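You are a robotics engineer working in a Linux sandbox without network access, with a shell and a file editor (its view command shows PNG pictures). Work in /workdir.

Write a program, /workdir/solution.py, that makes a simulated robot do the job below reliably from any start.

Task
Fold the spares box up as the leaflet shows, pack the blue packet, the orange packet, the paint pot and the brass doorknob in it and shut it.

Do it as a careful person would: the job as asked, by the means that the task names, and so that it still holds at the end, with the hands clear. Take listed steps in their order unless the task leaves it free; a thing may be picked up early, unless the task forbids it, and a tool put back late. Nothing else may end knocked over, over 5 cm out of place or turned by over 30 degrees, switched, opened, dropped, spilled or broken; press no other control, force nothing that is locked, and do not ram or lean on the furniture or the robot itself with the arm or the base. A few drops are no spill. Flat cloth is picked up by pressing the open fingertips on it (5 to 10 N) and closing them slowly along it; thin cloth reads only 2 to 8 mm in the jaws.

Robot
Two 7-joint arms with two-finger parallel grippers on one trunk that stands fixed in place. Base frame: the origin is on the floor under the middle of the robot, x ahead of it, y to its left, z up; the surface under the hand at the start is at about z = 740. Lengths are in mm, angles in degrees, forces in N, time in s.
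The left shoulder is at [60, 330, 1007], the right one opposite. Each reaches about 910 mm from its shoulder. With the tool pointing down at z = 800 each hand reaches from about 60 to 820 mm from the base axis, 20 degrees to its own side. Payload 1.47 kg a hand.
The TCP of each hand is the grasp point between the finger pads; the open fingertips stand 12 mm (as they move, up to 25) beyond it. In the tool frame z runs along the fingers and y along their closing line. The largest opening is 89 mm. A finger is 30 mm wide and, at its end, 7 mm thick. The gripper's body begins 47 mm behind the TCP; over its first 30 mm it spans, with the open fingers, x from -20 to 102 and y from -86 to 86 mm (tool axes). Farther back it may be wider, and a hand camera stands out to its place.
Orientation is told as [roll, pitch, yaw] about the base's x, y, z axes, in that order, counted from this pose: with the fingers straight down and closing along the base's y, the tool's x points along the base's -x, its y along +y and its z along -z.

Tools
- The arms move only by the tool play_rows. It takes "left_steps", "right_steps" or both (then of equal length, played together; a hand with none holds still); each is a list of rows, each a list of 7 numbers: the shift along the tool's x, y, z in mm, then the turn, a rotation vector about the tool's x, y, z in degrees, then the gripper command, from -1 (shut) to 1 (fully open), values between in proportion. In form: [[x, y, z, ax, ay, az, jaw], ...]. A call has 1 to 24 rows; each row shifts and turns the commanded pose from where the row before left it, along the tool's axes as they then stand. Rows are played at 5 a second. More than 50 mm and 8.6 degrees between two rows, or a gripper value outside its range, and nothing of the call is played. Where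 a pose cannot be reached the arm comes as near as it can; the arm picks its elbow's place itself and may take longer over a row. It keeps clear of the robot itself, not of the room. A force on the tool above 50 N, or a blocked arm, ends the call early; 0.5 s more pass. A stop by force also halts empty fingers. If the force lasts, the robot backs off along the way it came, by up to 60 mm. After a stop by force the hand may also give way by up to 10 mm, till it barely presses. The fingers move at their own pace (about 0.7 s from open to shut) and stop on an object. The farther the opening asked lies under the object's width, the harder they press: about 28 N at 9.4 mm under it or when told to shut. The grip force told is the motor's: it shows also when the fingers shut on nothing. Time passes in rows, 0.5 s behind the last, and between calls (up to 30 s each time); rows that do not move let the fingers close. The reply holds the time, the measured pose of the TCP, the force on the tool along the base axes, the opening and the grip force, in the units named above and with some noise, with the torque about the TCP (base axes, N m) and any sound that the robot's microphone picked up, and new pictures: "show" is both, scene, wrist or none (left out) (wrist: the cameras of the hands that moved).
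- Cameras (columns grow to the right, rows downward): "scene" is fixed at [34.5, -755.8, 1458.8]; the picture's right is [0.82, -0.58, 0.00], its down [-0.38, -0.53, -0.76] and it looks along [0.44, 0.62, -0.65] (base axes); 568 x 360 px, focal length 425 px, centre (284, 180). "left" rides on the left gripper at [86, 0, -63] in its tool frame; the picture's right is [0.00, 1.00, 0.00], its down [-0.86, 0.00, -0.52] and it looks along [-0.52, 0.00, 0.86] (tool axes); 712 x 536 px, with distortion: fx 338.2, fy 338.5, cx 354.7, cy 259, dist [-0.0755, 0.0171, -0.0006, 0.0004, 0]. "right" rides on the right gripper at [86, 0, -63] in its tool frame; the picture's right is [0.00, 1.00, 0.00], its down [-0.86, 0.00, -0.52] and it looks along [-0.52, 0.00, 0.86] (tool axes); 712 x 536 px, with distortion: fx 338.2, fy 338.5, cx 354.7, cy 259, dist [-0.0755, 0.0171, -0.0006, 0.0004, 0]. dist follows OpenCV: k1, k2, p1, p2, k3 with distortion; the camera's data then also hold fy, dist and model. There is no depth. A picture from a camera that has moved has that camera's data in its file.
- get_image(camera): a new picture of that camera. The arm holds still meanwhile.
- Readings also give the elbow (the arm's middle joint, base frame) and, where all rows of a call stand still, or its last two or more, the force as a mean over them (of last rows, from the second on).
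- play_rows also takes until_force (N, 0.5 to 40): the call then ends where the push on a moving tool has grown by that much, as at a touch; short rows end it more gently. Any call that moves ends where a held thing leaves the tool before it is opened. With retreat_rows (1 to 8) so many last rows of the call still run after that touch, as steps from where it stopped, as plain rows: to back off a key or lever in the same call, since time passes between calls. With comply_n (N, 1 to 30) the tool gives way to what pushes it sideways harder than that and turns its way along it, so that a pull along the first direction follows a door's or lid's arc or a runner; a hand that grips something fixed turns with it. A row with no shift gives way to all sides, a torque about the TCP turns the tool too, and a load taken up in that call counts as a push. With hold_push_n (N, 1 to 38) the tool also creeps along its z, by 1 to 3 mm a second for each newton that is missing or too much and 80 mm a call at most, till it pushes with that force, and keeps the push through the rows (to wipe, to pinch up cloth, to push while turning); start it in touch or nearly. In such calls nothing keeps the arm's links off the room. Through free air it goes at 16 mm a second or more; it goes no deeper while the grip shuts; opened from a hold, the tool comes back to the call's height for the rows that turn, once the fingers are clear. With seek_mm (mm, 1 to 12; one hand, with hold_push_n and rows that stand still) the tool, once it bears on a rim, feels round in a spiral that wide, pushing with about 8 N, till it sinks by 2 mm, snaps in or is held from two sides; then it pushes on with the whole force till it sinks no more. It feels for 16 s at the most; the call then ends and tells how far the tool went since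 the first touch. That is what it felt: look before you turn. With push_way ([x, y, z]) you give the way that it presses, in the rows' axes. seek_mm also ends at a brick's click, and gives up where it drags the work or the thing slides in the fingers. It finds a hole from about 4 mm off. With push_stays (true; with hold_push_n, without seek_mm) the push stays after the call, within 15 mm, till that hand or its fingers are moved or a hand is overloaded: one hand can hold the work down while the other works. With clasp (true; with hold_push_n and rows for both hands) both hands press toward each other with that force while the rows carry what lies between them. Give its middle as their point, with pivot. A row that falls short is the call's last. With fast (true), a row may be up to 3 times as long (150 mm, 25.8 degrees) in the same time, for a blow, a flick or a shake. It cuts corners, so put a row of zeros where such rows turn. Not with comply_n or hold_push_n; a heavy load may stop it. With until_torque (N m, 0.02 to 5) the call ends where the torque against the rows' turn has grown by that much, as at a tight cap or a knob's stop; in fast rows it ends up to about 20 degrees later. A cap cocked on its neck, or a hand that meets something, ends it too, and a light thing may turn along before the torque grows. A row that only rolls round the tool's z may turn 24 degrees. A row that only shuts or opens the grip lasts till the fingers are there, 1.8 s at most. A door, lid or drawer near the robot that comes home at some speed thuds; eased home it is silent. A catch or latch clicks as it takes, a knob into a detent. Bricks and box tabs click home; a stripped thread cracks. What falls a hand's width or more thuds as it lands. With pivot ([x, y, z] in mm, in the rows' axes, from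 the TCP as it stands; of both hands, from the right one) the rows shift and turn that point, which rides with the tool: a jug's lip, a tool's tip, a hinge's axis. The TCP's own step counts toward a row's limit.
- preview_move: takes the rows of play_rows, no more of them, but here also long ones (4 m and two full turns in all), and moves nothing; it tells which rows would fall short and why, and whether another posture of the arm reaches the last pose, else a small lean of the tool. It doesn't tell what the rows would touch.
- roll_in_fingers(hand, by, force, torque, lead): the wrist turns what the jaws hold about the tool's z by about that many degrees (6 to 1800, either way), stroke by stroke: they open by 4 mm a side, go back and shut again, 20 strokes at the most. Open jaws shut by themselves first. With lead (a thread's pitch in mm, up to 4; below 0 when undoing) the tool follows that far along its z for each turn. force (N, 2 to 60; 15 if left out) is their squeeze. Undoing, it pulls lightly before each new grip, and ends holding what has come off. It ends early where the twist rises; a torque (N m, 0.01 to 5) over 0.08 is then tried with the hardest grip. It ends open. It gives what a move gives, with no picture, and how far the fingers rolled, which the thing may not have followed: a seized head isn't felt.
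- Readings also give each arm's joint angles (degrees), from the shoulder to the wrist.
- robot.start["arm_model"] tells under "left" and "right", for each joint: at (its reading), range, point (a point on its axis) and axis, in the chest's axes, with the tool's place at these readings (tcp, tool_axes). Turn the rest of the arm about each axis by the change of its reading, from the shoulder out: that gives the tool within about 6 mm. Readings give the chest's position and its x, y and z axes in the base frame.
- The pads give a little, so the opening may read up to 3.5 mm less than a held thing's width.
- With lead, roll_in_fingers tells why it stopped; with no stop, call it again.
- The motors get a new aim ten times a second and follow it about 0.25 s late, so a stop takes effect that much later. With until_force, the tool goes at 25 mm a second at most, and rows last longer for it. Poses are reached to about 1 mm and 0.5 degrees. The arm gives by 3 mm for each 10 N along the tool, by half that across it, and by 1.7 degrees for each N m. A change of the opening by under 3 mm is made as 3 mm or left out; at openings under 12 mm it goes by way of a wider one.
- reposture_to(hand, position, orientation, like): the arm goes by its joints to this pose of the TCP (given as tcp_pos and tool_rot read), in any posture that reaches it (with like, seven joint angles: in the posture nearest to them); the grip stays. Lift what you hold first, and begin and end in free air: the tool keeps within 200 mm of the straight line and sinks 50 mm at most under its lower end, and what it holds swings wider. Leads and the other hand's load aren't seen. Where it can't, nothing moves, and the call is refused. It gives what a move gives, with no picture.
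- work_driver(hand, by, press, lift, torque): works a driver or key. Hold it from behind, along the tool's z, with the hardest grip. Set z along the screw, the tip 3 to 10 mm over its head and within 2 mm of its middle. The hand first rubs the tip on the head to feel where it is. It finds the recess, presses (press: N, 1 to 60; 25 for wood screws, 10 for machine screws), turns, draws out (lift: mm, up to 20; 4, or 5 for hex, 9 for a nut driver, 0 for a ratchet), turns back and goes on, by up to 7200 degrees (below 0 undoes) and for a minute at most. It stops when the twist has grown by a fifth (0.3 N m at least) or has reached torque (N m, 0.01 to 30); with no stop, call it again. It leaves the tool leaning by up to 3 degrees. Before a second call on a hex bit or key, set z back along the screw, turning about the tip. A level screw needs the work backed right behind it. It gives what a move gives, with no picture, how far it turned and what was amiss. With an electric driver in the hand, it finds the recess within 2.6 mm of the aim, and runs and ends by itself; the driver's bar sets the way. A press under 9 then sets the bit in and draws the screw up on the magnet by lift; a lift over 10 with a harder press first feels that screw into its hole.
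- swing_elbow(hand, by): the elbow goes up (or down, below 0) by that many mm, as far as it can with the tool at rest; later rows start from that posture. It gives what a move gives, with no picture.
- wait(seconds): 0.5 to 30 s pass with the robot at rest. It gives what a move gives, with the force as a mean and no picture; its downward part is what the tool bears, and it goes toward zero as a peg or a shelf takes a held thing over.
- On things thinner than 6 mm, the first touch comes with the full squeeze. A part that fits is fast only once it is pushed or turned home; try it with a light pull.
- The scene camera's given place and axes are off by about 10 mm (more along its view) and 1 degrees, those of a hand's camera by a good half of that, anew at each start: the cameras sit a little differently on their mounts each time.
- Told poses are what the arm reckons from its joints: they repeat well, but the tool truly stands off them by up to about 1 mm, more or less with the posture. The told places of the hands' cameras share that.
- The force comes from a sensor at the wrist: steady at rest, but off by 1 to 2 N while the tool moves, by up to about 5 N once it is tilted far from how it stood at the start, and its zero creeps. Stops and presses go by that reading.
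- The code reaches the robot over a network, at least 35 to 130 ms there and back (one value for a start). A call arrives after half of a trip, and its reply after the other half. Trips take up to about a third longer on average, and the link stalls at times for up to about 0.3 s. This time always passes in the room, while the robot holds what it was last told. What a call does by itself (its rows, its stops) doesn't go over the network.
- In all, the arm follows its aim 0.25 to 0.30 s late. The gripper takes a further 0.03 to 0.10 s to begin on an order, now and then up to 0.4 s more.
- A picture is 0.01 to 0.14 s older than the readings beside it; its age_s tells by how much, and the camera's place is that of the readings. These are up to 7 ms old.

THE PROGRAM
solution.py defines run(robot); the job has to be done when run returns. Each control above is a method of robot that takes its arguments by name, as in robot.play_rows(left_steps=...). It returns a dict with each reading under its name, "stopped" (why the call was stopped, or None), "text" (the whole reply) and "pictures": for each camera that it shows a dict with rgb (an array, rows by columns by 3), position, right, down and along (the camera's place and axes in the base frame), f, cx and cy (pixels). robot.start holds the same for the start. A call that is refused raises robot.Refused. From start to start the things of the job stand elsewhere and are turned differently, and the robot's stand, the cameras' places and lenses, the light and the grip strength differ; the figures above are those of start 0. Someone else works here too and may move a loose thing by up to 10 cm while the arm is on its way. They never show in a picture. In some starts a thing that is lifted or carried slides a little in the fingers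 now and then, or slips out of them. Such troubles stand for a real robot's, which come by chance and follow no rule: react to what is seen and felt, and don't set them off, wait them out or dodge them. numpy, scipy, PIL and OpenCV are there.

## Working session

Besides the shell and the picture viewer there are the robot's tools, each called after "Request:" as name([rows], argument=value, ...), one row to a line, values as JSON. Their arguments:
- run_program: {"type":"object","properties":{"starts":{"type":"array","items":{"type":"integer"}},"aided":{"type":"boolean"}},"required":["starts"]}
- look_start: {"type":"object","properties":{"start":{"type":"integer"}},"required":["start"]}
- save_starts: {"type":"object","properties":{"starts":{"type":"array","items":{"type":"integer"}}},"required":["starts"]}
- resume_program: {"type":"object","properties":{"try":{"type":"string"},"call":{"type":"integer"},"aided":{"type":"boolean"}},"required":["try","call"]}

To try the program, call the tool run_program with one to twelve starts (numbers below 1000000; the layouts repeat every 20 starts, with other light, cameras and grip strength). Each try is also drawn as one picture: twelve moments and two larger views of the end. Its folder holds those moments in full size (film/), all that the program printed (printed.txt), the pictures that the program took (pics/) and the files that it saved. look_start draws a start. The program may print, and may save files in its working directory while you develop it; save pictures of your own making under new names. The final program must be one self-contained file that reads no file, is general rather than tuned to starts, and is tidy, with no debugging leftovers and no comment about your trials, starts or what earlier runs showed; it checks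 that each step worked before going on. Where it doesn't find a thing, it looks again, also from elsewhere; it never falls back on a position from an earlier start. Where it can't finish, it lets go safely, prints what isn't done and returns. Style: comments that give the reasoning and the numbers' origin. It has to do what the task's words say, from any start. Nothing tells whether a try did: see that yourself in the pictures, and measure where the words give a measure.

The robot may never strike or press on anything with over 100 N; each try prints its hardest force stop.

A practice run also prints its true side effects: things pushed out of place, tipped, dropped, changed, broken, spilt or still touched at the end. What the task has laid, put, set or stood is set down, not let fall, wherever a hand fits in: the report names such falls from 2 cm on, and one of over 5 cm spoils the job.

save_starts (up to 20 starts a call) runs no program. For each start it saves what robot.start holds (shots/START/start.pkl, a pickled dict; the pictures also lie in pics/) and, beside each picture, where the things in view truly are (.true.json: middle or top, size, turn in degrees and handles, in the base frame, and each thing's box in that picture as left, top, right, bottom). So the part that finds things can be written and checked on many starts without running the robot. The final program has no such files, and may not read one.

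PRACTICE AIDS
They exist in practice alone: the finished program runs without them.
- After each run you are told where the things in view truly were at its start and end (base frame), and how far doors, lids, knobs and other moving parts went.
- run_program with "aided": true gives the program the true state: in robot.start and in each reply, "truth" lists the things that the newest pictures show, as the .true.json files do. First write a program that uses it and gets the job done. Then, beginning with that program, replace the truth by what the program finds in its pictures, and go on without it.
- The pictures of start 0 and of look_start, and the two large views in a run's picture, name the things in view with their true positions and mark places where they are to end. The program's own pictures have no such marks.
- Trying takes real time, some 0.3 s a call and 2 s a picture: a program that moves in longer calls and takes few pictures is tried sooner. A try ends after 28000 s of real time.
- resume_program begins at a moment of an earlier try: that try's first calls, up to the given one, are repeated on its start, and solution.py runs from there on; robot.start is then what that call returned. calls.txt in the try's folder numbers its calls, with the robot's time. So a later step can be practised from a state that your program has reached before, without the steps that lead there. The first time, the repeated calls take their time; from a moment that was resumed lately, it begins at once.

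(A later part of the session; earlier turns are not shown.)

View /workdir/a.png

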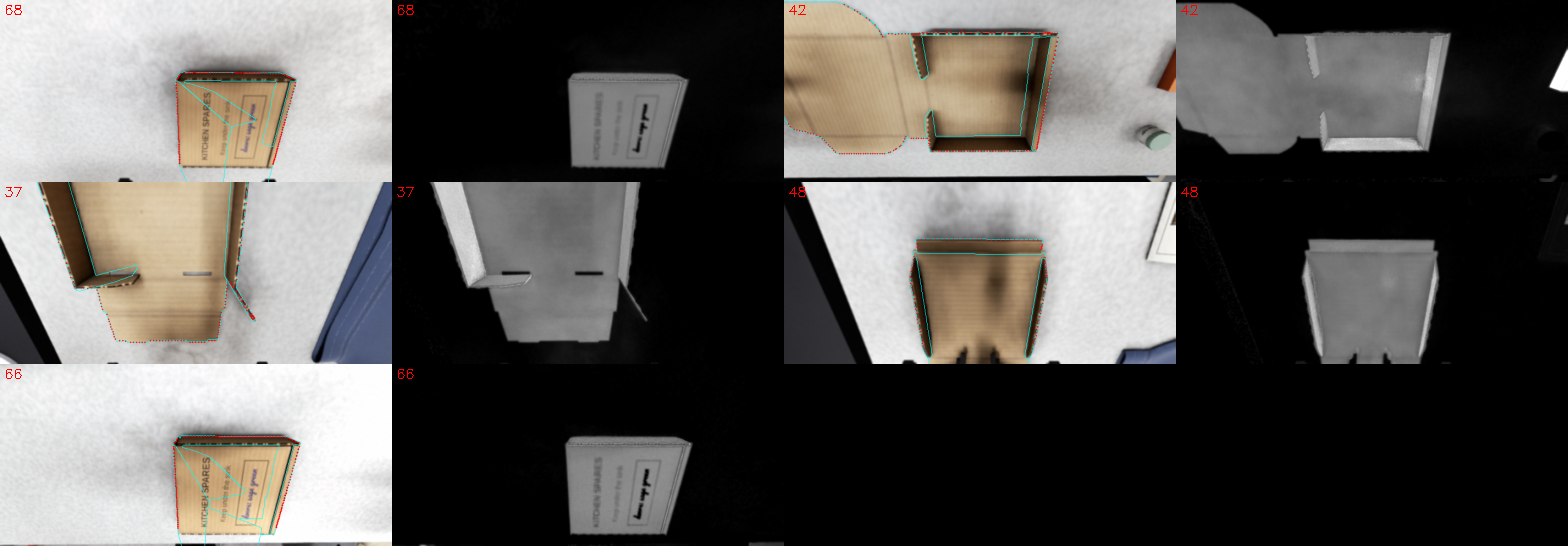

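```bash
cd /workdir && wc -l src/* dev/* && cat src/a_core.py
```

```text
   229 src/a_core.py
   438 src/b_eyes.py
   620 src/c_job.py
     9 src/d_run.py
     2 src/exp.sh
   342 dev/b_eyes_v1.py
    44 dev/b_stub.py
   415 dev/c_job_v1.py
     4 dev/calls.py
   103 dev/dbg.py
    15 dev/ds.py
     2 dev/exp.sh
    11 dev/held.py
    10 dev/knob.py
    16 dev/lay.py
    46 dev/lib0.py
   116 dev/lib1.py
     9 dev/mont.py
    32 dev/ortho.py
    54 dev/prim1.py
    50 dev/prim2.py
    47 dev/prim3.py
    64 dev/prim4.py
   128 dev/prim5.py
    60 dev/prim6.py
    17 dev/prytest.py
    20 dev/replay.py
     7 dev/show.py
    10 dev/state.py
    21 dev/t1.py
    23 dev/t2.py
    18 dev/t3.py
    24 dev/t4.py
    37 dev/vt.py
  3043 total
"""Fold the spares box, pack the four things in it and shut it.

Lengths are in mm, angles in degrees, forces in N.  The box's own frame has its origin on the table under the
middle of the base, y toward the lid and x toward the side that is farther from the robot.
"""
import re
from contextlib import suppress

import cv2
import numpy as np
from scipy.optimize import least_squares
from scipy.spatial.transform import Rotation

X, Y, Z = np.eye(3)
HANDS = ('left', 'right')
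SHOULDER = {'left': np.array([60.0, 330.0]), 'right': np.array([60.0, -330.0])}
TABLE = 740.0
# A wrist nearer than about 170 mm to its own shoulder's axis meets the upper arm.
ARM_ROOM = 187.0
# A finger is 30 mm wide and 7 mm thick at its end; its nib, the last 2.7 mm, is set back from the pad's sides.
HALF_FINGER, FINGER_THICK, NIB = 15.0, 7.0, 2.2
FULL_OPEN = 89.0
# Arm and fingers give 1 mm to so many newtons across the tool.
GIVE = 1.8


class Trouble(Exception):
    """A step went wrong in a way that another go may mend."""


class GiveUp(Exception):
    """A step could not be done."""


def vec(*a):
    return np.array(a, float)


def unit(deg):
    return vec(np.cos(np.radians(deg)), np.sin(np.radians(deg)))


def turn(axis, deg):
    return Rotation.from_rotvec(np.radians(deg) * np.asarray(axis, float)).as_matrix()


def down(yaw):
    """The tool's axes with the fingers straight down.  The camera is at -x for yaw 0, at -y for 90, and so on."""
    return turn(Z, yaw) @ np.diag([-1.0, 1.0, -1.0])


def tip_depth(width):
    """How far the fingertips stand beyond the TCP: they swing on 55 mm links, from 12 mm (open) to 25 mm."""
    return np.sqrt(55.0 ** 2 - (width / 2 - 9.0) ** 2) - 29.9


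class Frame:
    """A place on the table with a heading."""

    def __init__(self, x, y, yaw):
        self.origin, self.yaw, self.axes = vec(x, y, TABLE), yaw, turn(Z, yaw)

    def world(self, p):
        return self.origin + np.asarray(p, float) @ self.axes.T

    def local(self, p):
        return (np.asarray(p, float) - self.origin) @ self.axes

    def child(self, x, y, yaw):
        return Frame(*self.world((x, y, 0))[:2], self.yaw + yaw)

    def aim(self, p, axes, width, edge=0.0):
        """The waypoint that puts the middle of the fingertips (moved by edge along the tool's x) at p."""
        axes = self.axes @ axes
        return self.world(p) - axes @ vec(edge, 0, tip_depth(width)), axes, width


WORLD = Frame(0, 0, 0)


class Arms:
    """Turns waypoints (TCP, tool axes, opening) into rows and keeps track of what was commanded."""

    def __init__(self, robot):
        self.robot, self.reply = robot, robot.start
        self.command = {}
        self.opening = {h: self.width(h) for h in HANDS}
        self.holding = {}
        self.sync(*HANDS)

    def pose(self, hand):
        axes = Rotation.from_euler('xyz', self.reply[hand + '_tool_rot'], degrees=True).as_matrix() @ down(0)
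        return vec(*self.reply[hand + '_tcp_pos']), axes

    def width(self, hand):
        return self.reply[hand + '_width']

    def force(self, hand):
        return vec(*self.reply[hand + '_wrist_force'])

    def tip(self, hand, edge=0.0):
        p, axes = self.pose(hand)
        return p + axes @ vec(edge, 0, tip_depth(self.width(hand)))

    def sync(self, *hands):
        for hand in hands:
            self.command[hand] = self.pose(hand)

    def shifted(self, hand, by=(0, 0, 0), width=None):
        p, axes = self.command[hand]
        return p + by, axes, self.opening[hand] if width is None else width

    @staticmethod
    def unpack(hand, p, axes):
        """Place, lean and yaw.  The last joint allows one turn, which begins at the bearing from the shoulder."""
        normal = np.cross(-Z, axes[:, 2])
        lean = normal * np.arctan2(np.linalg.norm(normal), -axes[2, 2]) / max(np.linalg.norm(normal), 1e-9)
        upright = Rotation.from_rotvec(-lean).as_matrix() @ axes
        yaw = np.degrees(np.arctan2(-upright[0, 1], upright[1, 1]))
        dx, dy = p[:2] - SHOULDER[hand]
        bearing = np.degrees(np.arctan2(dy, dx)) - 10
        return np.r_[p, np.degrees(lean), bearing + (yaw - bearing) % 360]

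    def plan(self, paths, step, swing, rows):
        """The rows of each hand, and for each row the number of the waypoint that it leads to."""
        plan, leads_to = {h: [] for h in paths}, []
        for k in range(max(map(len, paths.values()))):
            legs, count = {}, rows
            for hand, path in paths.items():
                p, axes, self.opening[hand] = path[min(k, len(path) - 1)]
                a = self.unpack(hand, *self.command[hand])
                d = self.unpack(hand, p, axes) - a
                legs[hand] = a, d
                count = max(count, np.linalg.norm(d[:3]) / step, np.linalg.norm(d[3:]) / swing)
            count = int(np.ceil(count - 1e-6))
            leads_to += [k] * count
            for hand, (a, d) in legs.items():
                jaw = float(np.clip(2 * self.opening[hand] / FULL_OPEN - 1, -1, 1))
                for i in range(1, count + 1):
                    q = a + d * i / count
                    (p0, axes0), axes = self.command[hand], turn(q[3:6], 1) @ down(q[6])
                    twist = Rotation.from_matrix(axes0.T @ axes).as_rotvec(degrees=True)
                    plan[hand].append([*map(float, axes0.T @ (q[:3] - p0)), *map(float, twist), jaw])
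                    self.command[hand] = q[:3], axes
        return plan, leads_to

    def move(self, step=40, swing=7.5, rows=1, left=None, right=None, carrying=False, **options):
        """Go through the waypoints, at least `rows` rows to each.  True if until_force ended it by a touch."""
        paths = {h: p if isinstance(p, list) else [p] for h, p in zip(HANDS, (left, right)) if p is not None}
        for _ in range(6):
            plan, leads_to = self.plan(paths, step, swing, rows)
            for first in range(0, len(leads_to), 24):
                steps = {h + '_steps': r[first:first + 24] for h, r in plan.items()}
                self.reply = self.robot.play_rows(**steps, **options)
                stop, text = self.reply['stopped'] or '', self.reply['text']
                if stop or 'out of reach' in text:
                    break
            else:
                return False
            self.sync(*paths)
            if 'as was asked' in stop:
                return True
            if 'held thing' not in stop or carrying:
                raise Trouble(stop or re.search(r'.*out of reach.*', text).group())
            # Card that springs out from between the fingers also counts as a lost load: just go on.
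            k = leads_to[first + int(re.search(r'row (\d+)', stop).group(1)) - 1]
            paths = {h: p[min(k, len(p) - 1):] for h, p in paths.items()}
        raise Trouble('the move keeps being stopped')

    def pause(self, hand, seconds, width=None):
        self.move(rows=round(5 * seconds), **{hand: self.shifted(hand, width=width)})

    def travel(self, clear=90, **goals):
        """Up till the fingertips are `clear` over the table, across, and down to the goals in free air."""
        paths = {}
        for hand, (p, axes, width) in goals.items():
            if self.holding.pop(hand, None):
                self.move(**{hand: self.shifted(hand, 30 * Z)})
                self.sync(hand)
            rise = max(0, TABLE + clear - self.tip(hand)[2])
            over = max(0, TABLE + clear - (p + axes[:, 2] * tip_depth(width))[2])
            paths[hand] = [self.shifted(hand, rise * Z), (p + over * Z, axes, width), (p, axes, width)]
            if not over:
                paths[hand].pop()
        self.move(48, **paths)
        # In free air the tool is where it is told to be, so this takes out what earlier contacts left over.
        self.sync(*goals)

    def hold(self, hand, goal, push, against):
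        """Press the work down on the table with one hand, and keep pressing."""
        p, axes, width = goal
        if hand not in self.holding or np.linalg.norm(self.pose(hand)[0] - p) > 12:
            self.travel(**{hand: (p + 4 * Z, axes, width)})
            self.holding[hand] = push, self.force(hand)
            self.press(hand, vec(0, 0, 0), 6)
        self.brace(hand, against)

    def brace(self, hand, against):
        """Load the holding hand sideways against a coming push, so that its give doesn't let the card slide.

        Pressing with a leaning tool leaves a sideways force too."""
        lacking = self.force(hand) - self.holding[hand][1] - against
        self.press(hand, lacking * (1, 1, 0) / GIVE, 3)

    def press(self, hand, by, rows):
        way = [float(v) for v in self.command[hand][1].T @ -Z]
        self.move(rows=rows, hold_push_n=self.holding[hand][0], push_way=way, push_stays=True,
                  **{hand: self.shifted(hand, by)})
        self.sync(hand)

    def let_go(self):
        """Open a little and go straight up, out of whatever the fingers were in."""
        self.holding.clear()
        for hand in HANDS:
            self.sync(hand)
            rise, width = max(0, TABLE + 130 - self.tip(hand)[2]), min(self.width(hand) + 20, FULL_OPEN)
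            with suppress(Trouble):
                self.move(15, rows=3, **{hand: [self.shifted(hand, min(rise, 2) * Z, width),
                                                self.shifted(hand, rise * Z, width)]})
            self.sync(hand)

    def reposture(self):
        """Both arms elbow up over their own halves of the table, whichever way their wrists were wound."""
        for hand, side in zip(HANDS, (1, -1)):
            self.reply = self.robot.reposture_to(hand=hand, position=[430, 250 * side, 1050], orientation=[0, 0, 180],
                                                 like=[12, -20, 0, 120, 0, 78, 12])
            self.sync(hand)
```

```bash
cd /workdir && cat src/b_eyes.py
```

```text
# The blank as it lies flat, measured in pictures of it.  Its creases lie half way up the card.
CARD, HALF = 3.0, 1.5
BASE_X, BASE_Y, EAR_Y, WING_X, FLAP_Y = 86.5, 91.6, 88.2, 82.2, 313.0
WALL, WING, FLAP, FRONT = 48.1, 40.8, 40.5, 100.4
RIM = WALL + HALF
# The flat blank's centre of friction lies so far toward the lid.
MIDDLE = 75.0
# Length, width and height, in the order in which the task lists the things.
THINGS = {'blue packet': (58, 40, 22), 'orange packet': (70, 42, 24), 'paint pot': (37, 37, 36),
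          'brass doorknob': (34, 34, 30)}
# A grid over all of the table that the arms can reach.
CELL = 4
GRID = np.stack(np.meshgrid(np.arange(-100, 1000, CELL), np.arange(-800, 900, CELL), TABLE, indexing='ij'), -1)[:, :, 0]


class Panel:
    """A convex piece of card that hangs on its parent by a crease, `crease` from the origin toward `outward`."""

    def __init__(self, parent, outward, crease, outline):
        self.parent, self.axis = parent, np.cross((*outward, 0), Z)
        self.pivot = vec(*np.multiply(outward, crease), HALF)
        points, tangents = [], []
        for a, b in zip(vec(*outline), np.roll(outline, -1, 0)):
            length = np.linalg.norm(b - a)
            for part in np.linspace(0, 1, int(length / 5) + 1, endpoint=False):
                points.append(a + part * (b - a))
                tangents.append((b - a) / length * (part > 0))
        # The outline on the under side, then on the upper side.  Corners have no tangent.
        self.points = np.vstack([np.c_[points, np.full(len(points), z)] for z in (0, CARD)])
        self.tangents = np.tile(np.c_[tangents, np.zeros(len(points))], (2, 1))


def make_panels():
    def whole(*half):
        return [*half, *[(-x, y) for x, y in half[::-1]]]

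    panels = {
        'base': Panel(None, (0, 0), 0, whole((86.5, -91.6), (86.5, 91.6))),
        'front': Panel('base', (0, -1), BASE_Y, whole((88, -139.7), (88, -91.6))),
        'top': Panel('front', (0, -1), BASE_Y + WALL, whole((84.5, -146.5), (84.5, -139.7))),
        'inner': Panel('top', (0, -1), 146.5, whole((81.5, -192), (84, -146.5))),
        'back': Panel('base', (0, 1), BASE_Y, whole((87, 91.6), (87, 139.7))),
        'lid': Panel('back', (0, 1), BASE_Y + WALL, whole((83, 139.7), (83, 313))),
        'flap': Panel('lid', (0, 1), FLAP_Y, whole((78, 313), (66, 353.5)))}
    wing = [(82.2, 146), (94, 149.5), (101, 154.5), (109, 165), (117, 178), (123, 191), (123, 291), (82.2, 306.5)]
    for side in (1, -1):
        def flip(*outline):
            return [(side * x, y) for x, y in outline]
        panels['tab', side] = Panel('inner', (0, -1), 192, flip((32, -192), (32, -195.5), (64, -195.5), (64, -192)))
        panels['wing', side] = Panel('lid', (side, 0), WING_X, flip(*wing))
        panels['side', side] = Panel('base', (side, 0), BASE_X,
                                     flip((86.5, -88.2), (134.7, -88.2), (134.7, 88.2), (86.5, 88.2)))
        for end, tip in ((-1, 147.5), (1, 144)):
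            ear = flip((89.5, 88.2), (133, 88.2), (133, tip - 20), (124, tip), (89.5, tip))
            panels['ear', side, end] = Panel(('side', side), (0, end), EAR_Y, [(x, end * y) for x, y in ear])
    return panels


PANELS = make_panels()
FLAT_FRONT, LATCHED = dict(front=0, top=0, inner=0), dict(front=89.5, top=89.5, inner=90)
FLAT_LID, SHUT = dict(back=0, lid=0), dict(back=88, lid=92, flap=87)
SIDES = ('side', 1), ('side', -1)


def lay_out(box, angles):
    """For each panel the turn and shift that take its flat outline to where it stands."""
    placed = {None: (box.axes, box.origin)}
    for name, panel in PANELS.items():
        axes, origin = placed[panel.parent]
        if angles[name]:
            bend = turn(panel.axis, angles[name])
            axes, origin = axes @ bend, origin + axes @ (panel.pivot - bend @ panel.pivot)
        placed[name] = axes, origin
    del placed[None]
    return placed


def white_balance(rgb):
    """The gains that make the table grey, from a picture that is mostly table.  A cast is 10 % at most."""
    logs = np.log(rgb[(rgb.min(2) > 100) & (rgb.max(2) < 250)].astype(float))
    casts, cast = logs - logs.mean(1, keepdims=True), np.zeros(3)
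    for reach in (0.07, 0.04, 0.03):
        near = abs(casts - cast).max(1) < reach
        cast = np.median(casts[near], axis=0) if near.any() else cast
    return np.exp(-cast)


class Picture:
    """A hand camera's picture, rid of distortion and colour cast."""

    # From this row down the hand's own fingers are in view.
    FINGERS = 305

    def __init__(self, data, mount, gains):
        self.told, self.mount = (vec(*data['position']), np.c_[data['right'], data['down'], data['along']]), mount
        self.focus, self.centre = vec(data['f'], data['fy']), vec(data['cx'], data['cy'])
        lens = vec((data['f'], 0, data['cx']), (0, data['fy'], data['cy']), (0, 0, 1))
        rgb = cv2.undistort(np.ascontiguousarray(data['rgb']), lens, vec(*data['dist'])).astype(np.float32)
        rgb = cv2.GaussianBlur(rgb, (0, 0), 0.7)
        # What is burnt out has no cast to take away.  The offset keeps the grain in the colours of dark parts small.
        self.rgb = rgb * np.float32(gains) ** np.clip((255 - rgb.min(2, keepdims=True)) / 20, 0, 1) + 8
        # Ratios of colours hardly change with the shade, but card looks paler the brighter it is.  Scaled by that, its
        # tan is about 0 on the table, 1 on flat card and 1.6 on standing card, which gets its light from other card.
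        pale = np.interp(self.rgb[..., 1], (20, 60, 130, 200, 250, 263), (0.68, 0.53, 0.44, 0.30, 0.22, 0.17))
        tan = np.log(self.rgb[..., 0] / self.rgb[..., 2]) / pale
        flat = tan[:self.FINGERS][abs(tan[:self.FINGERS] - 0.95) < 0.35]
        self.tan = np.float32(tan / (np.median(flat) if flat.size > 5000 else 1))
        self.small = cv2.resize(np.clip(self.tan, 0, 1.8), None, fx=0.5, fy=0.5, interpolation=cv2.INTER_AREA)
        self.size = rgb.shape[:2]

    def camera(self):
        position, axes = self.told
        return position + axes @ self.mount[:3], axes @ turn(self.mount[3:], 1)

    def project(self, points):
        position, axes = self.camera()
        p = (points - position) @ axes
        return p[..., :2] / np.maximum(p[..., 2:], 10) * self.focus + self.centre

    def cast(self, pixel, height):
        """Where the ray through a pixel is so high over the table."""
        position, axes = self.camera()
        ray = axes @ vec(*(pixel - self.centre) / self.focus, 1)
        return position + ray * (TABLE + height - position[2]) / min(ray[2], -1e-3)

    def sees(self, pixels, margin=3):
        u, v = np.moveaxis(pixels, -1, 0)
        return (u > margin) & (u < self.size[1] - margin) & (v > margin) & (v < self.FINGERS - margin)

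    @staticmethod
    def sample(image, pixels):
        return cv2.remap(image, pixels.astype(np.float32), None, cv2.INTER_LINEAR, borderMode=cv2.BORDER_REPLICATE)

    def paint(self, image, points, value, scale=1.0):
        pixels = self.project(points)
        pixels = pixels[(abs(pixels - self.centre) < 900).all(1)]
        if len(pixels) > 2:
            hull = cv2.convexHull(np.round(((pixels + 0.5) * scale - 0.5) * 16).astype(np.int32))
            cv2.fillConvexPoly(image, hull, value, shift=4)

    def draw(self, placed, scale=1.0):
        """The tan that the box should show, farther panels first."""
        image = np.zeros([round(n * scale) for n in self.size], np.float32)
        slabs = [(PANELS[name].points @ axes.T + origin, axes) for name, (axes, origin) in placed.items()]
        for points, axes in sorted(slabs, key=lambda slab: slab[0][:, 2].mean()):
            self.paint(image, points, 1.6 - 0.6 * axes[2, 2] ** 2, scale)
        return image

    def outline(self, placed, reach):
        """Points of the model's silhouette, as indices into its points, with their outward normals in the picture,
        the nearest step from card to not card along them, and how many were looked for."""
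        points = np.vstack([PANELS[name].points @ axes.T + origin for name, (axes, origin) in placed.items()])
        tangents = np.vstack([PANELS[name].tangents @ axes.T for name, (axes, _) in placed.items()])
        other = np.vstack([np.roll(PANELS[name].points, len(PANELS[name].points) // 2, 0) @ axes.T + origin
                           for name, (axes, origin) in placed.items()])
        at = self.project(points)
        along = self.project(points + tangents) - at
        index = np.flatnonzero(self.sees(at, 6) & (np.linalg.norm(along, axis=1) > 0.2))
        if not len(index):
            return index, at[:0], at[:0], 0
        at, along, other = at[index], along[index], self.project(other[index])
        normal = along[:, ::-1] * (1, -1) / np.linalg.norm(along, axis=1, keepdims=True)
        drawn = self.sample(self.draw(placed), at[:, None] + normal[:, None] * vec(-6, -4, -2, 2, 4, 6)[:, None]) > 0.5
        sign = (drawn[:, 2] & ~drawn[:, 3:].any(1)) * 1 - (drawn[:, 3] & ~drawn[:, :3].any(1))
        normal *= sign[:, None]
        keep = (sign != 0) & (((other - at) * normal).sum(1) <= 0)
        if not keep.any():
            return index[keep], at[keep], at[keep], 0
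        index, at, normal = index[keep], at[keep], normal[keep]

        offsets = np.arange(-reach - 3, reach + 3.1, 0.5)
        across = self.sample(self.tan, at[:, None] + normal[:, None] * offsets[:, None])
        means = np.lib.stride_tricks.sliding_window_view(across, 6, axis=1).mean(2)
        inside, outside, offsets = means[:, :-7], means[:, 7:], offsets[6:-6]
        step = (inside - outside) * (inside > 0.6) * (outside < 0.6)
        best = (np.minimum(step, 0.7) + 0.3 * step - 0.2 * abs(offsets) / reach).argmax(1)
        near = abs(offsets - offsets[best, None]) <= 1.5
        weight = near * np.maximum(step - 0.8 * (step * near).max(1, keepdims=True), 0)
        found = step[np.arange(len(best)), best] > 0.45
        shift = (weight * offsets).sum(1)[found] / weight.sum(1)[found]
        return index[found], normal[found], at[found] + normal[found] * shift[:, None], len(index)

    def mismatch(self, placed):
        """How unlike the model's silhouette the card in the picture is."""
        error = np.clip((self.small - 0.4) / 0.4, 0, 1) - np.minimum(self.draw(placed, 0.5), 1)
        return float(np.sum(error[:self.FINGERS // 2] ** 2))

    def shading_mismatch(self, placed):
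        """The same for card that is seen against other card.  Only local contrast counts, so soft shadows don't."""
        error = (self.small - self.draw(placed, 0.5))[:self.FINGERS // 2]
        return float(np.sum((cv2.GaussianBlur(error, (0, 0), 1) - cv2.blur(error, (17, 17))) ** 2))

    def colour(self, name):
        """Where the picture has this thing's colour; the bounds lie half way to card, table and blue cloth."""
        red, green, blue = cv2.GaussianBlur(self.rgb, (0, 0), 0.8).transpose(2, 0, 1)
        warm, yellow = np.log(red / green), np.log(green / blue)
        if name == 'orange packet':
            burnt = (red > 258) & (green < 215) & (yellow > 0.45)
            return (red - green - 0.35 * (green - blue) > 40) | (warm > 0.7) | burnt
        if name == 'blue packet':
            return (warm < -0.18) & (yellow < -0.15)
        if name == 'paint pot':
            return (warm < -0.025) & (yellow > 0) & (yellow - warm > 0.085) & (green > 60)
        return yellow - 0.9 * warm > 0.36

    def blobs(self, name):
        """The convex outlines of the patches of this thing's colour."""
        mask = cv2.morphologyEx(self.colour(name).astype(np.uint8), cv2.MORPH_OPEN, np.ones((3, 3)))
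        # Print and highlights cut a patch in pieces, so pieces that lie near each other count as one.
        groups = cv2.connectedComponents(cv2.dilate(mask, np.ones((13, 13))))[1]
        groups *= mask
        hulls = [cv2.convexHull(np.float32(np.argwhere(groups == k)[:, ::-1]))
                 for k in np.flatnonzero(np.bincount(groups.ravel()) > 40)[1:]]
        return [hull for hull in hulls if cv2.contourArea(hull) > 80]

    def held(self, name, middle):
        """The row where the held thing begins, or NaN.  The rest of it is too much in the hand's shadow to go by."""
        aim = tuple(map(float, self.project(middle)))
        near = [hull for hull in self.blobs(name) if cv2.pointPolygonTest(hull, aim, True) > -40]
        return min((hull[:, 0, 1].min() for hull in near), default=np.nan)


class Thing:
    """One of the four things, lying one way up on the table or (floor 3) in the box."""

    def __init__(self, frame, size, floor, fit=1.0):
        self.frame, self.size, self.floor, self.fit = frame, size, floor, fit

    def rim(self):
        """Points round its top."""
        length, width, height = self.size
        ring = vec(*[unit(a) for a in range(0, 360, 9)])
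        if length != width:
            ring /= abs(ring).max(1, keepdims=True)
        return self.frame.world(np.c_[ring * (length / 2, width / 2), np.full(len(ring), self.floor + height)])


def shapes(name):
    """The ways in which a thing can lie: its size, the points that span its coloured part, and the yaws to try."""
    def rings(*levels):
        return vec(*[(*radius * unit(a), z) for radius, z in levels for a in range(0, 360, 20)])

    length, width, height = size = THINGS[name]
    if name == 'brass doorknob':
        return [(size, rings((10, 0), (17, 20), (13, 27), (5, 30)), [0])]
    if name == 'paint pot':
        lid = rings((18.5, 30), (18.5, 36))
        return [(size, lid, [0]), ((36, 37, 37), (lid - 18 * Z) @ turn(Y, 90).T + 18.5 * Z, range(0, 360, 10))]
    cube = vec(*[(x, y, z) for x in (-0.5, 0.5) for y in (-0.5, 0.5) for z in (0, 1)])
    return [(s, cube * s, range(0, 180, 3)) for s in (size, (length, height, width), (width, height, length))]


def middle_of(hull):
    m = cv2.moments(hull)
    return vec(m['m10'], m['m01']) / max(m['m00'], 1e-6)


def match_thing(picture, name, blob, floor):
    """The thing whose outline covers the blob best, with the overlap (intersection over union) as its fit."""
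    best, middle = None, middle_of(blob)
    for k, (size, points, yaws) in enumerate(shapes(name)):
        height = floor + points[:, 2].mean()
        aim = picture.cast(middle, height)
        for yaw in yaws:
            frame = Frame(*aim[:2], yaw)
            for again in (True, True, False):
                hull = cv2.convexHull(picture.project(frame.world(points) + floor * Z).astype(np.float32))
                if again:
                    frame = Frame(*(frame.origin + aim - picture.cast(middle_of(hull), height))[:2], yaw)
            both = cv2.intersectConvexConvex(hull, blob)[0]
            # Unless it fits clearly better tipped over, a thing is taken to lie the usual way up.
            fit = both / (cv2.contourArea(hull) + cv2.contourArea(blob) - both) - 0.04 * (k > 0)
            if best is None or fit > best.fit:
                best = Thing(frame, size, floor, fit)
    return best


class Eyes:
    """Keeps a model of the table, the box and the things in step with the hand cameras' pictures."""

    def __init__(self, robot):
        self.robot = robot
        # Each camera's shift and turn on its mount, in its own axes.
        self.mounts, self.gains = {hand: np.zeros(6) for hand in HANDS}, {}
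        self.box, self.angles, self.things = None, dict.fromkeys(PANELS, 0.0), {}
        self.bare = np.zeros(GRID.shape[:2], bool)

    def snap(self, hand):
        data = self.robot.get_image(camera=hand)['pictures'][hand]
        if hand not in self.gains:
            self.gains[hand] = white_balance(data['rgb'][:Picture.FINGERS])
        return Picture(data, self.mounts[hand], self.gains[hand])

    # ---- the table ----

    def read_table(self, picture):
        """The bare table is grey, and even in the arm's shadow half as bright as elsewhere."""
        pixels = picture.project(GRID)
        rgb = picture.sample(picture.rgb, pixels)
        grey = picture.sees(pixels) & (np.ptp(np.log(rgb), axis=2) < 0.13)
        self.bare |= grey & (rgb[..., 1] > np.percentile(picture.rgb[..., 1], 90) / 2)

    def table_edge(self):
        """The x of the near edge, which runs along y: there the share of bare cells steps up."""
        steps = np.convolve(self.bare.sum(1), [1] * 4 + [-1] * 4, 'same')
        return GRID[steps.argmax(), 0, 0] - CELL / 2

    def is_bare(self, p, radius):
        return self.bare[np.linalg.norm(GRID[..., :2] - p, axis=2) < radius].mean() > 0.97

    # ---- the box ----

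    def placed(self):
        return lay_out(self.box, self.angles)

    def search_box(self, pictures):
        """Slide the model's plan over a plan of the table made from the pictures, at all likely headings."""
        votes = np.zeros(GRID.shape[:2], np.float32)
        for picture in pictures:
            pixels = picture.project(GRID)
            votes += picture.sees(pixels) * np.clip((picture.sample(picture.tan, pixels) - 0.55) / 0.25, -1, 1)
        votes, best = np.clip(votes, -1, 1), (0, None)
        for yaw in range(-60, 61, 2):
            plan = np.zeros((200, 200), np.uint8)
            for name, (axes, origin) in lay_out(Frame(0, 0, yaw), self.angles).items():
                points = (PANELS[name].points @ axes.T + origin)[:, 1::-1] / CELL + 100
                cv2.fillConvexPoly(plan, cv2.convexHull(np.round(points).astype(np.int32)), 1)
            pattern = np.float32(2.0 * plan - cv2.dilate(plan, np.ones((11, 11))))
            _, score, _, (j, i) = cv2.minMaxLoc(cv2.matchTemplate(votes, pattern / abs(pattern).sum(), cv2.TM_CCORR))
            if score > best[0]:
                best = score, Frame(*GRID[i + 100, j + 100, :2], yaw)
        # A perfect match of the card and of a 20 mm margin round it scores 1.
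        self.score = best[0]
        if best[0] > 0.55:
            self.box = best[1]
        return best[0] > 0.55

    def fit_box(self, pictures, reaches, free=(), calibrate=False):
        """Lay the model's silhouette on the card's edges.  True if half of it then lies within 3 pixels.

        The unknowns are the box's pose, the free panels' angles and, to calibrate, the cameras' mounts."""
        mounts = list(self.mounts.values()) if calibrate else []
        x, y, _ = self.box.local(pictures[0].cast(pictures[0].centre, 0))
        # What a view doesn't show stays as it was known: a change by so much weighs as one pixel's misfit.
        spread = np.r_[vec(1, 1, 0.5) * (30 if calibrate else 1), [3] * len(free), [5, 5, 12, 0.6, 0.6, 0.6] * len(mounts)]

        def misfits(q):
            self.box = Frame(*q[:3]).child(-x, -y, 0)
            self.angles.update(zip(free, q[3:]))
            for mount, values in zip(mounts, q[3 + len(free):].reshape(-1, 6)):
                mount[:] = values
            points = np.vstack([PANELS[name].points @ axes.T + origin for name, (axes, origin) in self.placed().items()])
            return [((picture.project(points[index]) - at) * normal).sum(1)
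                    for picture, (index, normal, at, _) in zip(pictures, found)]

        def cost(q):
            """Edges that are far from the model belong to something else, and count less (Cauchy's loss)."""
            misfit = np.concatenate(misfits(q)) * 4 / reach
            return np.r_[np.sign(misfit) * np.sqrt(np.log1p(misfit ** 2)) * reach / 4, (q - known) / spread]

        q = np.r_[self.box.world((x, y, 0))[:2], self.box.yaw, [self.angles[name] for name in free], np.ravel(mounts)]
        for reach in reaches:
            known = q * (np.arange(len(q)) < 3 + len(free))
            found = [picture.outline(self.placed(), reach) for picture in pictures]
            q = least_squares(cost, q, x_scale=spread, max_nfev=12).x
            left_over = misfits(q)
        self.quality = [(int(np.sum(abs(m) < 3)), f[3]) for m, f in zip(left_over, found)]
        return all(np.sum(abs(m) < 3) > max(12, sought / 2) for m, (*_, sought) in zip(left_over, found))

    def likeliest(self, mismatch, candidates, count=1):
        """The sets of angles that make the model look most like a picture."""
        return sorted(candidates, key=lambda c: mismatch(lay_out(self.box, {**self.angles, **c})))[:count]

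    def guesses(self, picture, panel):
        """How far a panel may be bent.  A side's ears splay as it goes over; the front has three creases."""
        def scan(name, low, high, fixed):
            return self.likeliest(picture.mismatch, [{**fixed, name: a} for a in range(low, high + 1, 3)])[0]

        if panel == 'front':
            bends = [dict(front=a, top=b, inner=c) for a in (15, 30, 42, 52) for b in (0, 20, 40, 55, 70)
                     for c in (0, 7, 25, 45) if c <= b <= 2 * a]
            return self.likeliest(picture.mismatch, bends, 3) + [FLAT_FRONT, LATCHED]
        if panel == 'lid':
            bends = [dict(back=a, lid=b) for a in range(0, 91, 6) for b in range(0, 85, 6) if b < 2 * a + 20]
            return self.likeliest(picture.mismatch, bends, 3) + [FLAT_LID, SHUT]
        if panel[0] == 'side':
            ears = [('ear', panel[1], end) for end in (1, -1)]
            guess, = self.likeliest(picture.mismatch, [{panel: a, **dict.fromkeys(ears, ear * (a > 60))}
                                                       for a in (0, *range(24, 106, 3)) for ear in (0, -15, -30)])
            return [scan(ears[1], -72, 12, scan(ears[0], -72, 12, guess)), dict.fromkeys([panel, *ears], 0)]
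        if panel[0] == 'ear':
            return self.likeliest(picture.shading_mismatch, [{panel: a} for a in range(-72, 121, 3)])
        return [scan(panel, 24, 114, {}), {panel: 0}]

    def settle(self, picture, guesses):
        """Fit the model from each of these sets of angles.  The best outcome is like the picture and moves little."""
        box, angles, outcomes = self.box, self.angles, []
        # Till the front wall holds them, standing sides lean a little this way and that.
        loose = [name for name in SIDES if angles[name] and angles['front'] < 76]
        for guess in guesses:
            self.box, self.angles = box, {**angles, **guess}
            fits = self.fit_box([picture], (14, 7, 4), [name for name in PANELS if guess.get(name) or name in loose])
            fits = fits and all(abs(self.angles[name] - angle) < 20 for name, angle in guess.items())
            moved = np.sum((self.box.origin - box.origin) ** 2)
            outcomes.append((not fits, picture.mismatch(self.placed()) + 5 * moved, self.box, self.angles))
        failed, _, self.box, self.angles = min(outcomes, key=lambda outcome: outcome[:2])
        if failed:
            self.box, self.angles = box, angles
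        return not failed

    def watch(self, picture, panel=None):
        """Renew the box's place, and the panel's angle.  Each is found better once the other is known."""
        return any([self.settle(picture, self.guesses(picture, panel) if panel else [{}]) for _ in range(2)])

    # ---- the things ----

    def sight(self, picture, name):
        """The best match for a thing on the table or in the box, or None."""
        matches = []
        for blob in picture.blobs(name):
            p = picture.cast(middle_of(blob), 20)
            x, y, _ = self.box.local(p)
            if picture.sees(blob, 2).all() and 150 < p[0] < 800 and abs(p[1]) < 720:
                matches.append(match_thing(picture, name, blob, CARD * (abs(x) < BASE_X and -BASE_Y < y < FLAP_Y)))
        return max((thing for thing in matches if thing.fit > 0.5), key=lambda thing: thing.fit, default=None)

    def note_things(self, picture):
        """Take over the places of the things that the picture shows well, and tell which they are."""
        seen = {name: thing for name in THINGS if (thing := self.sight(picture, name)) and thing.fit > 0.7}
        self.things.update(seen)
        return seen

    def obstacles(self, name):
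        """Points on the tops of the other things and on all card that stands."""
        card = np.vstack([PANELS[n].points @ axes.T + origin for n, (axes, origin) in self.placed().items()])
        return np.vstack([card[card[:, 2] > TABLE + 10]] + [t.rim() for n, t in self.things.items() if n != name])
```

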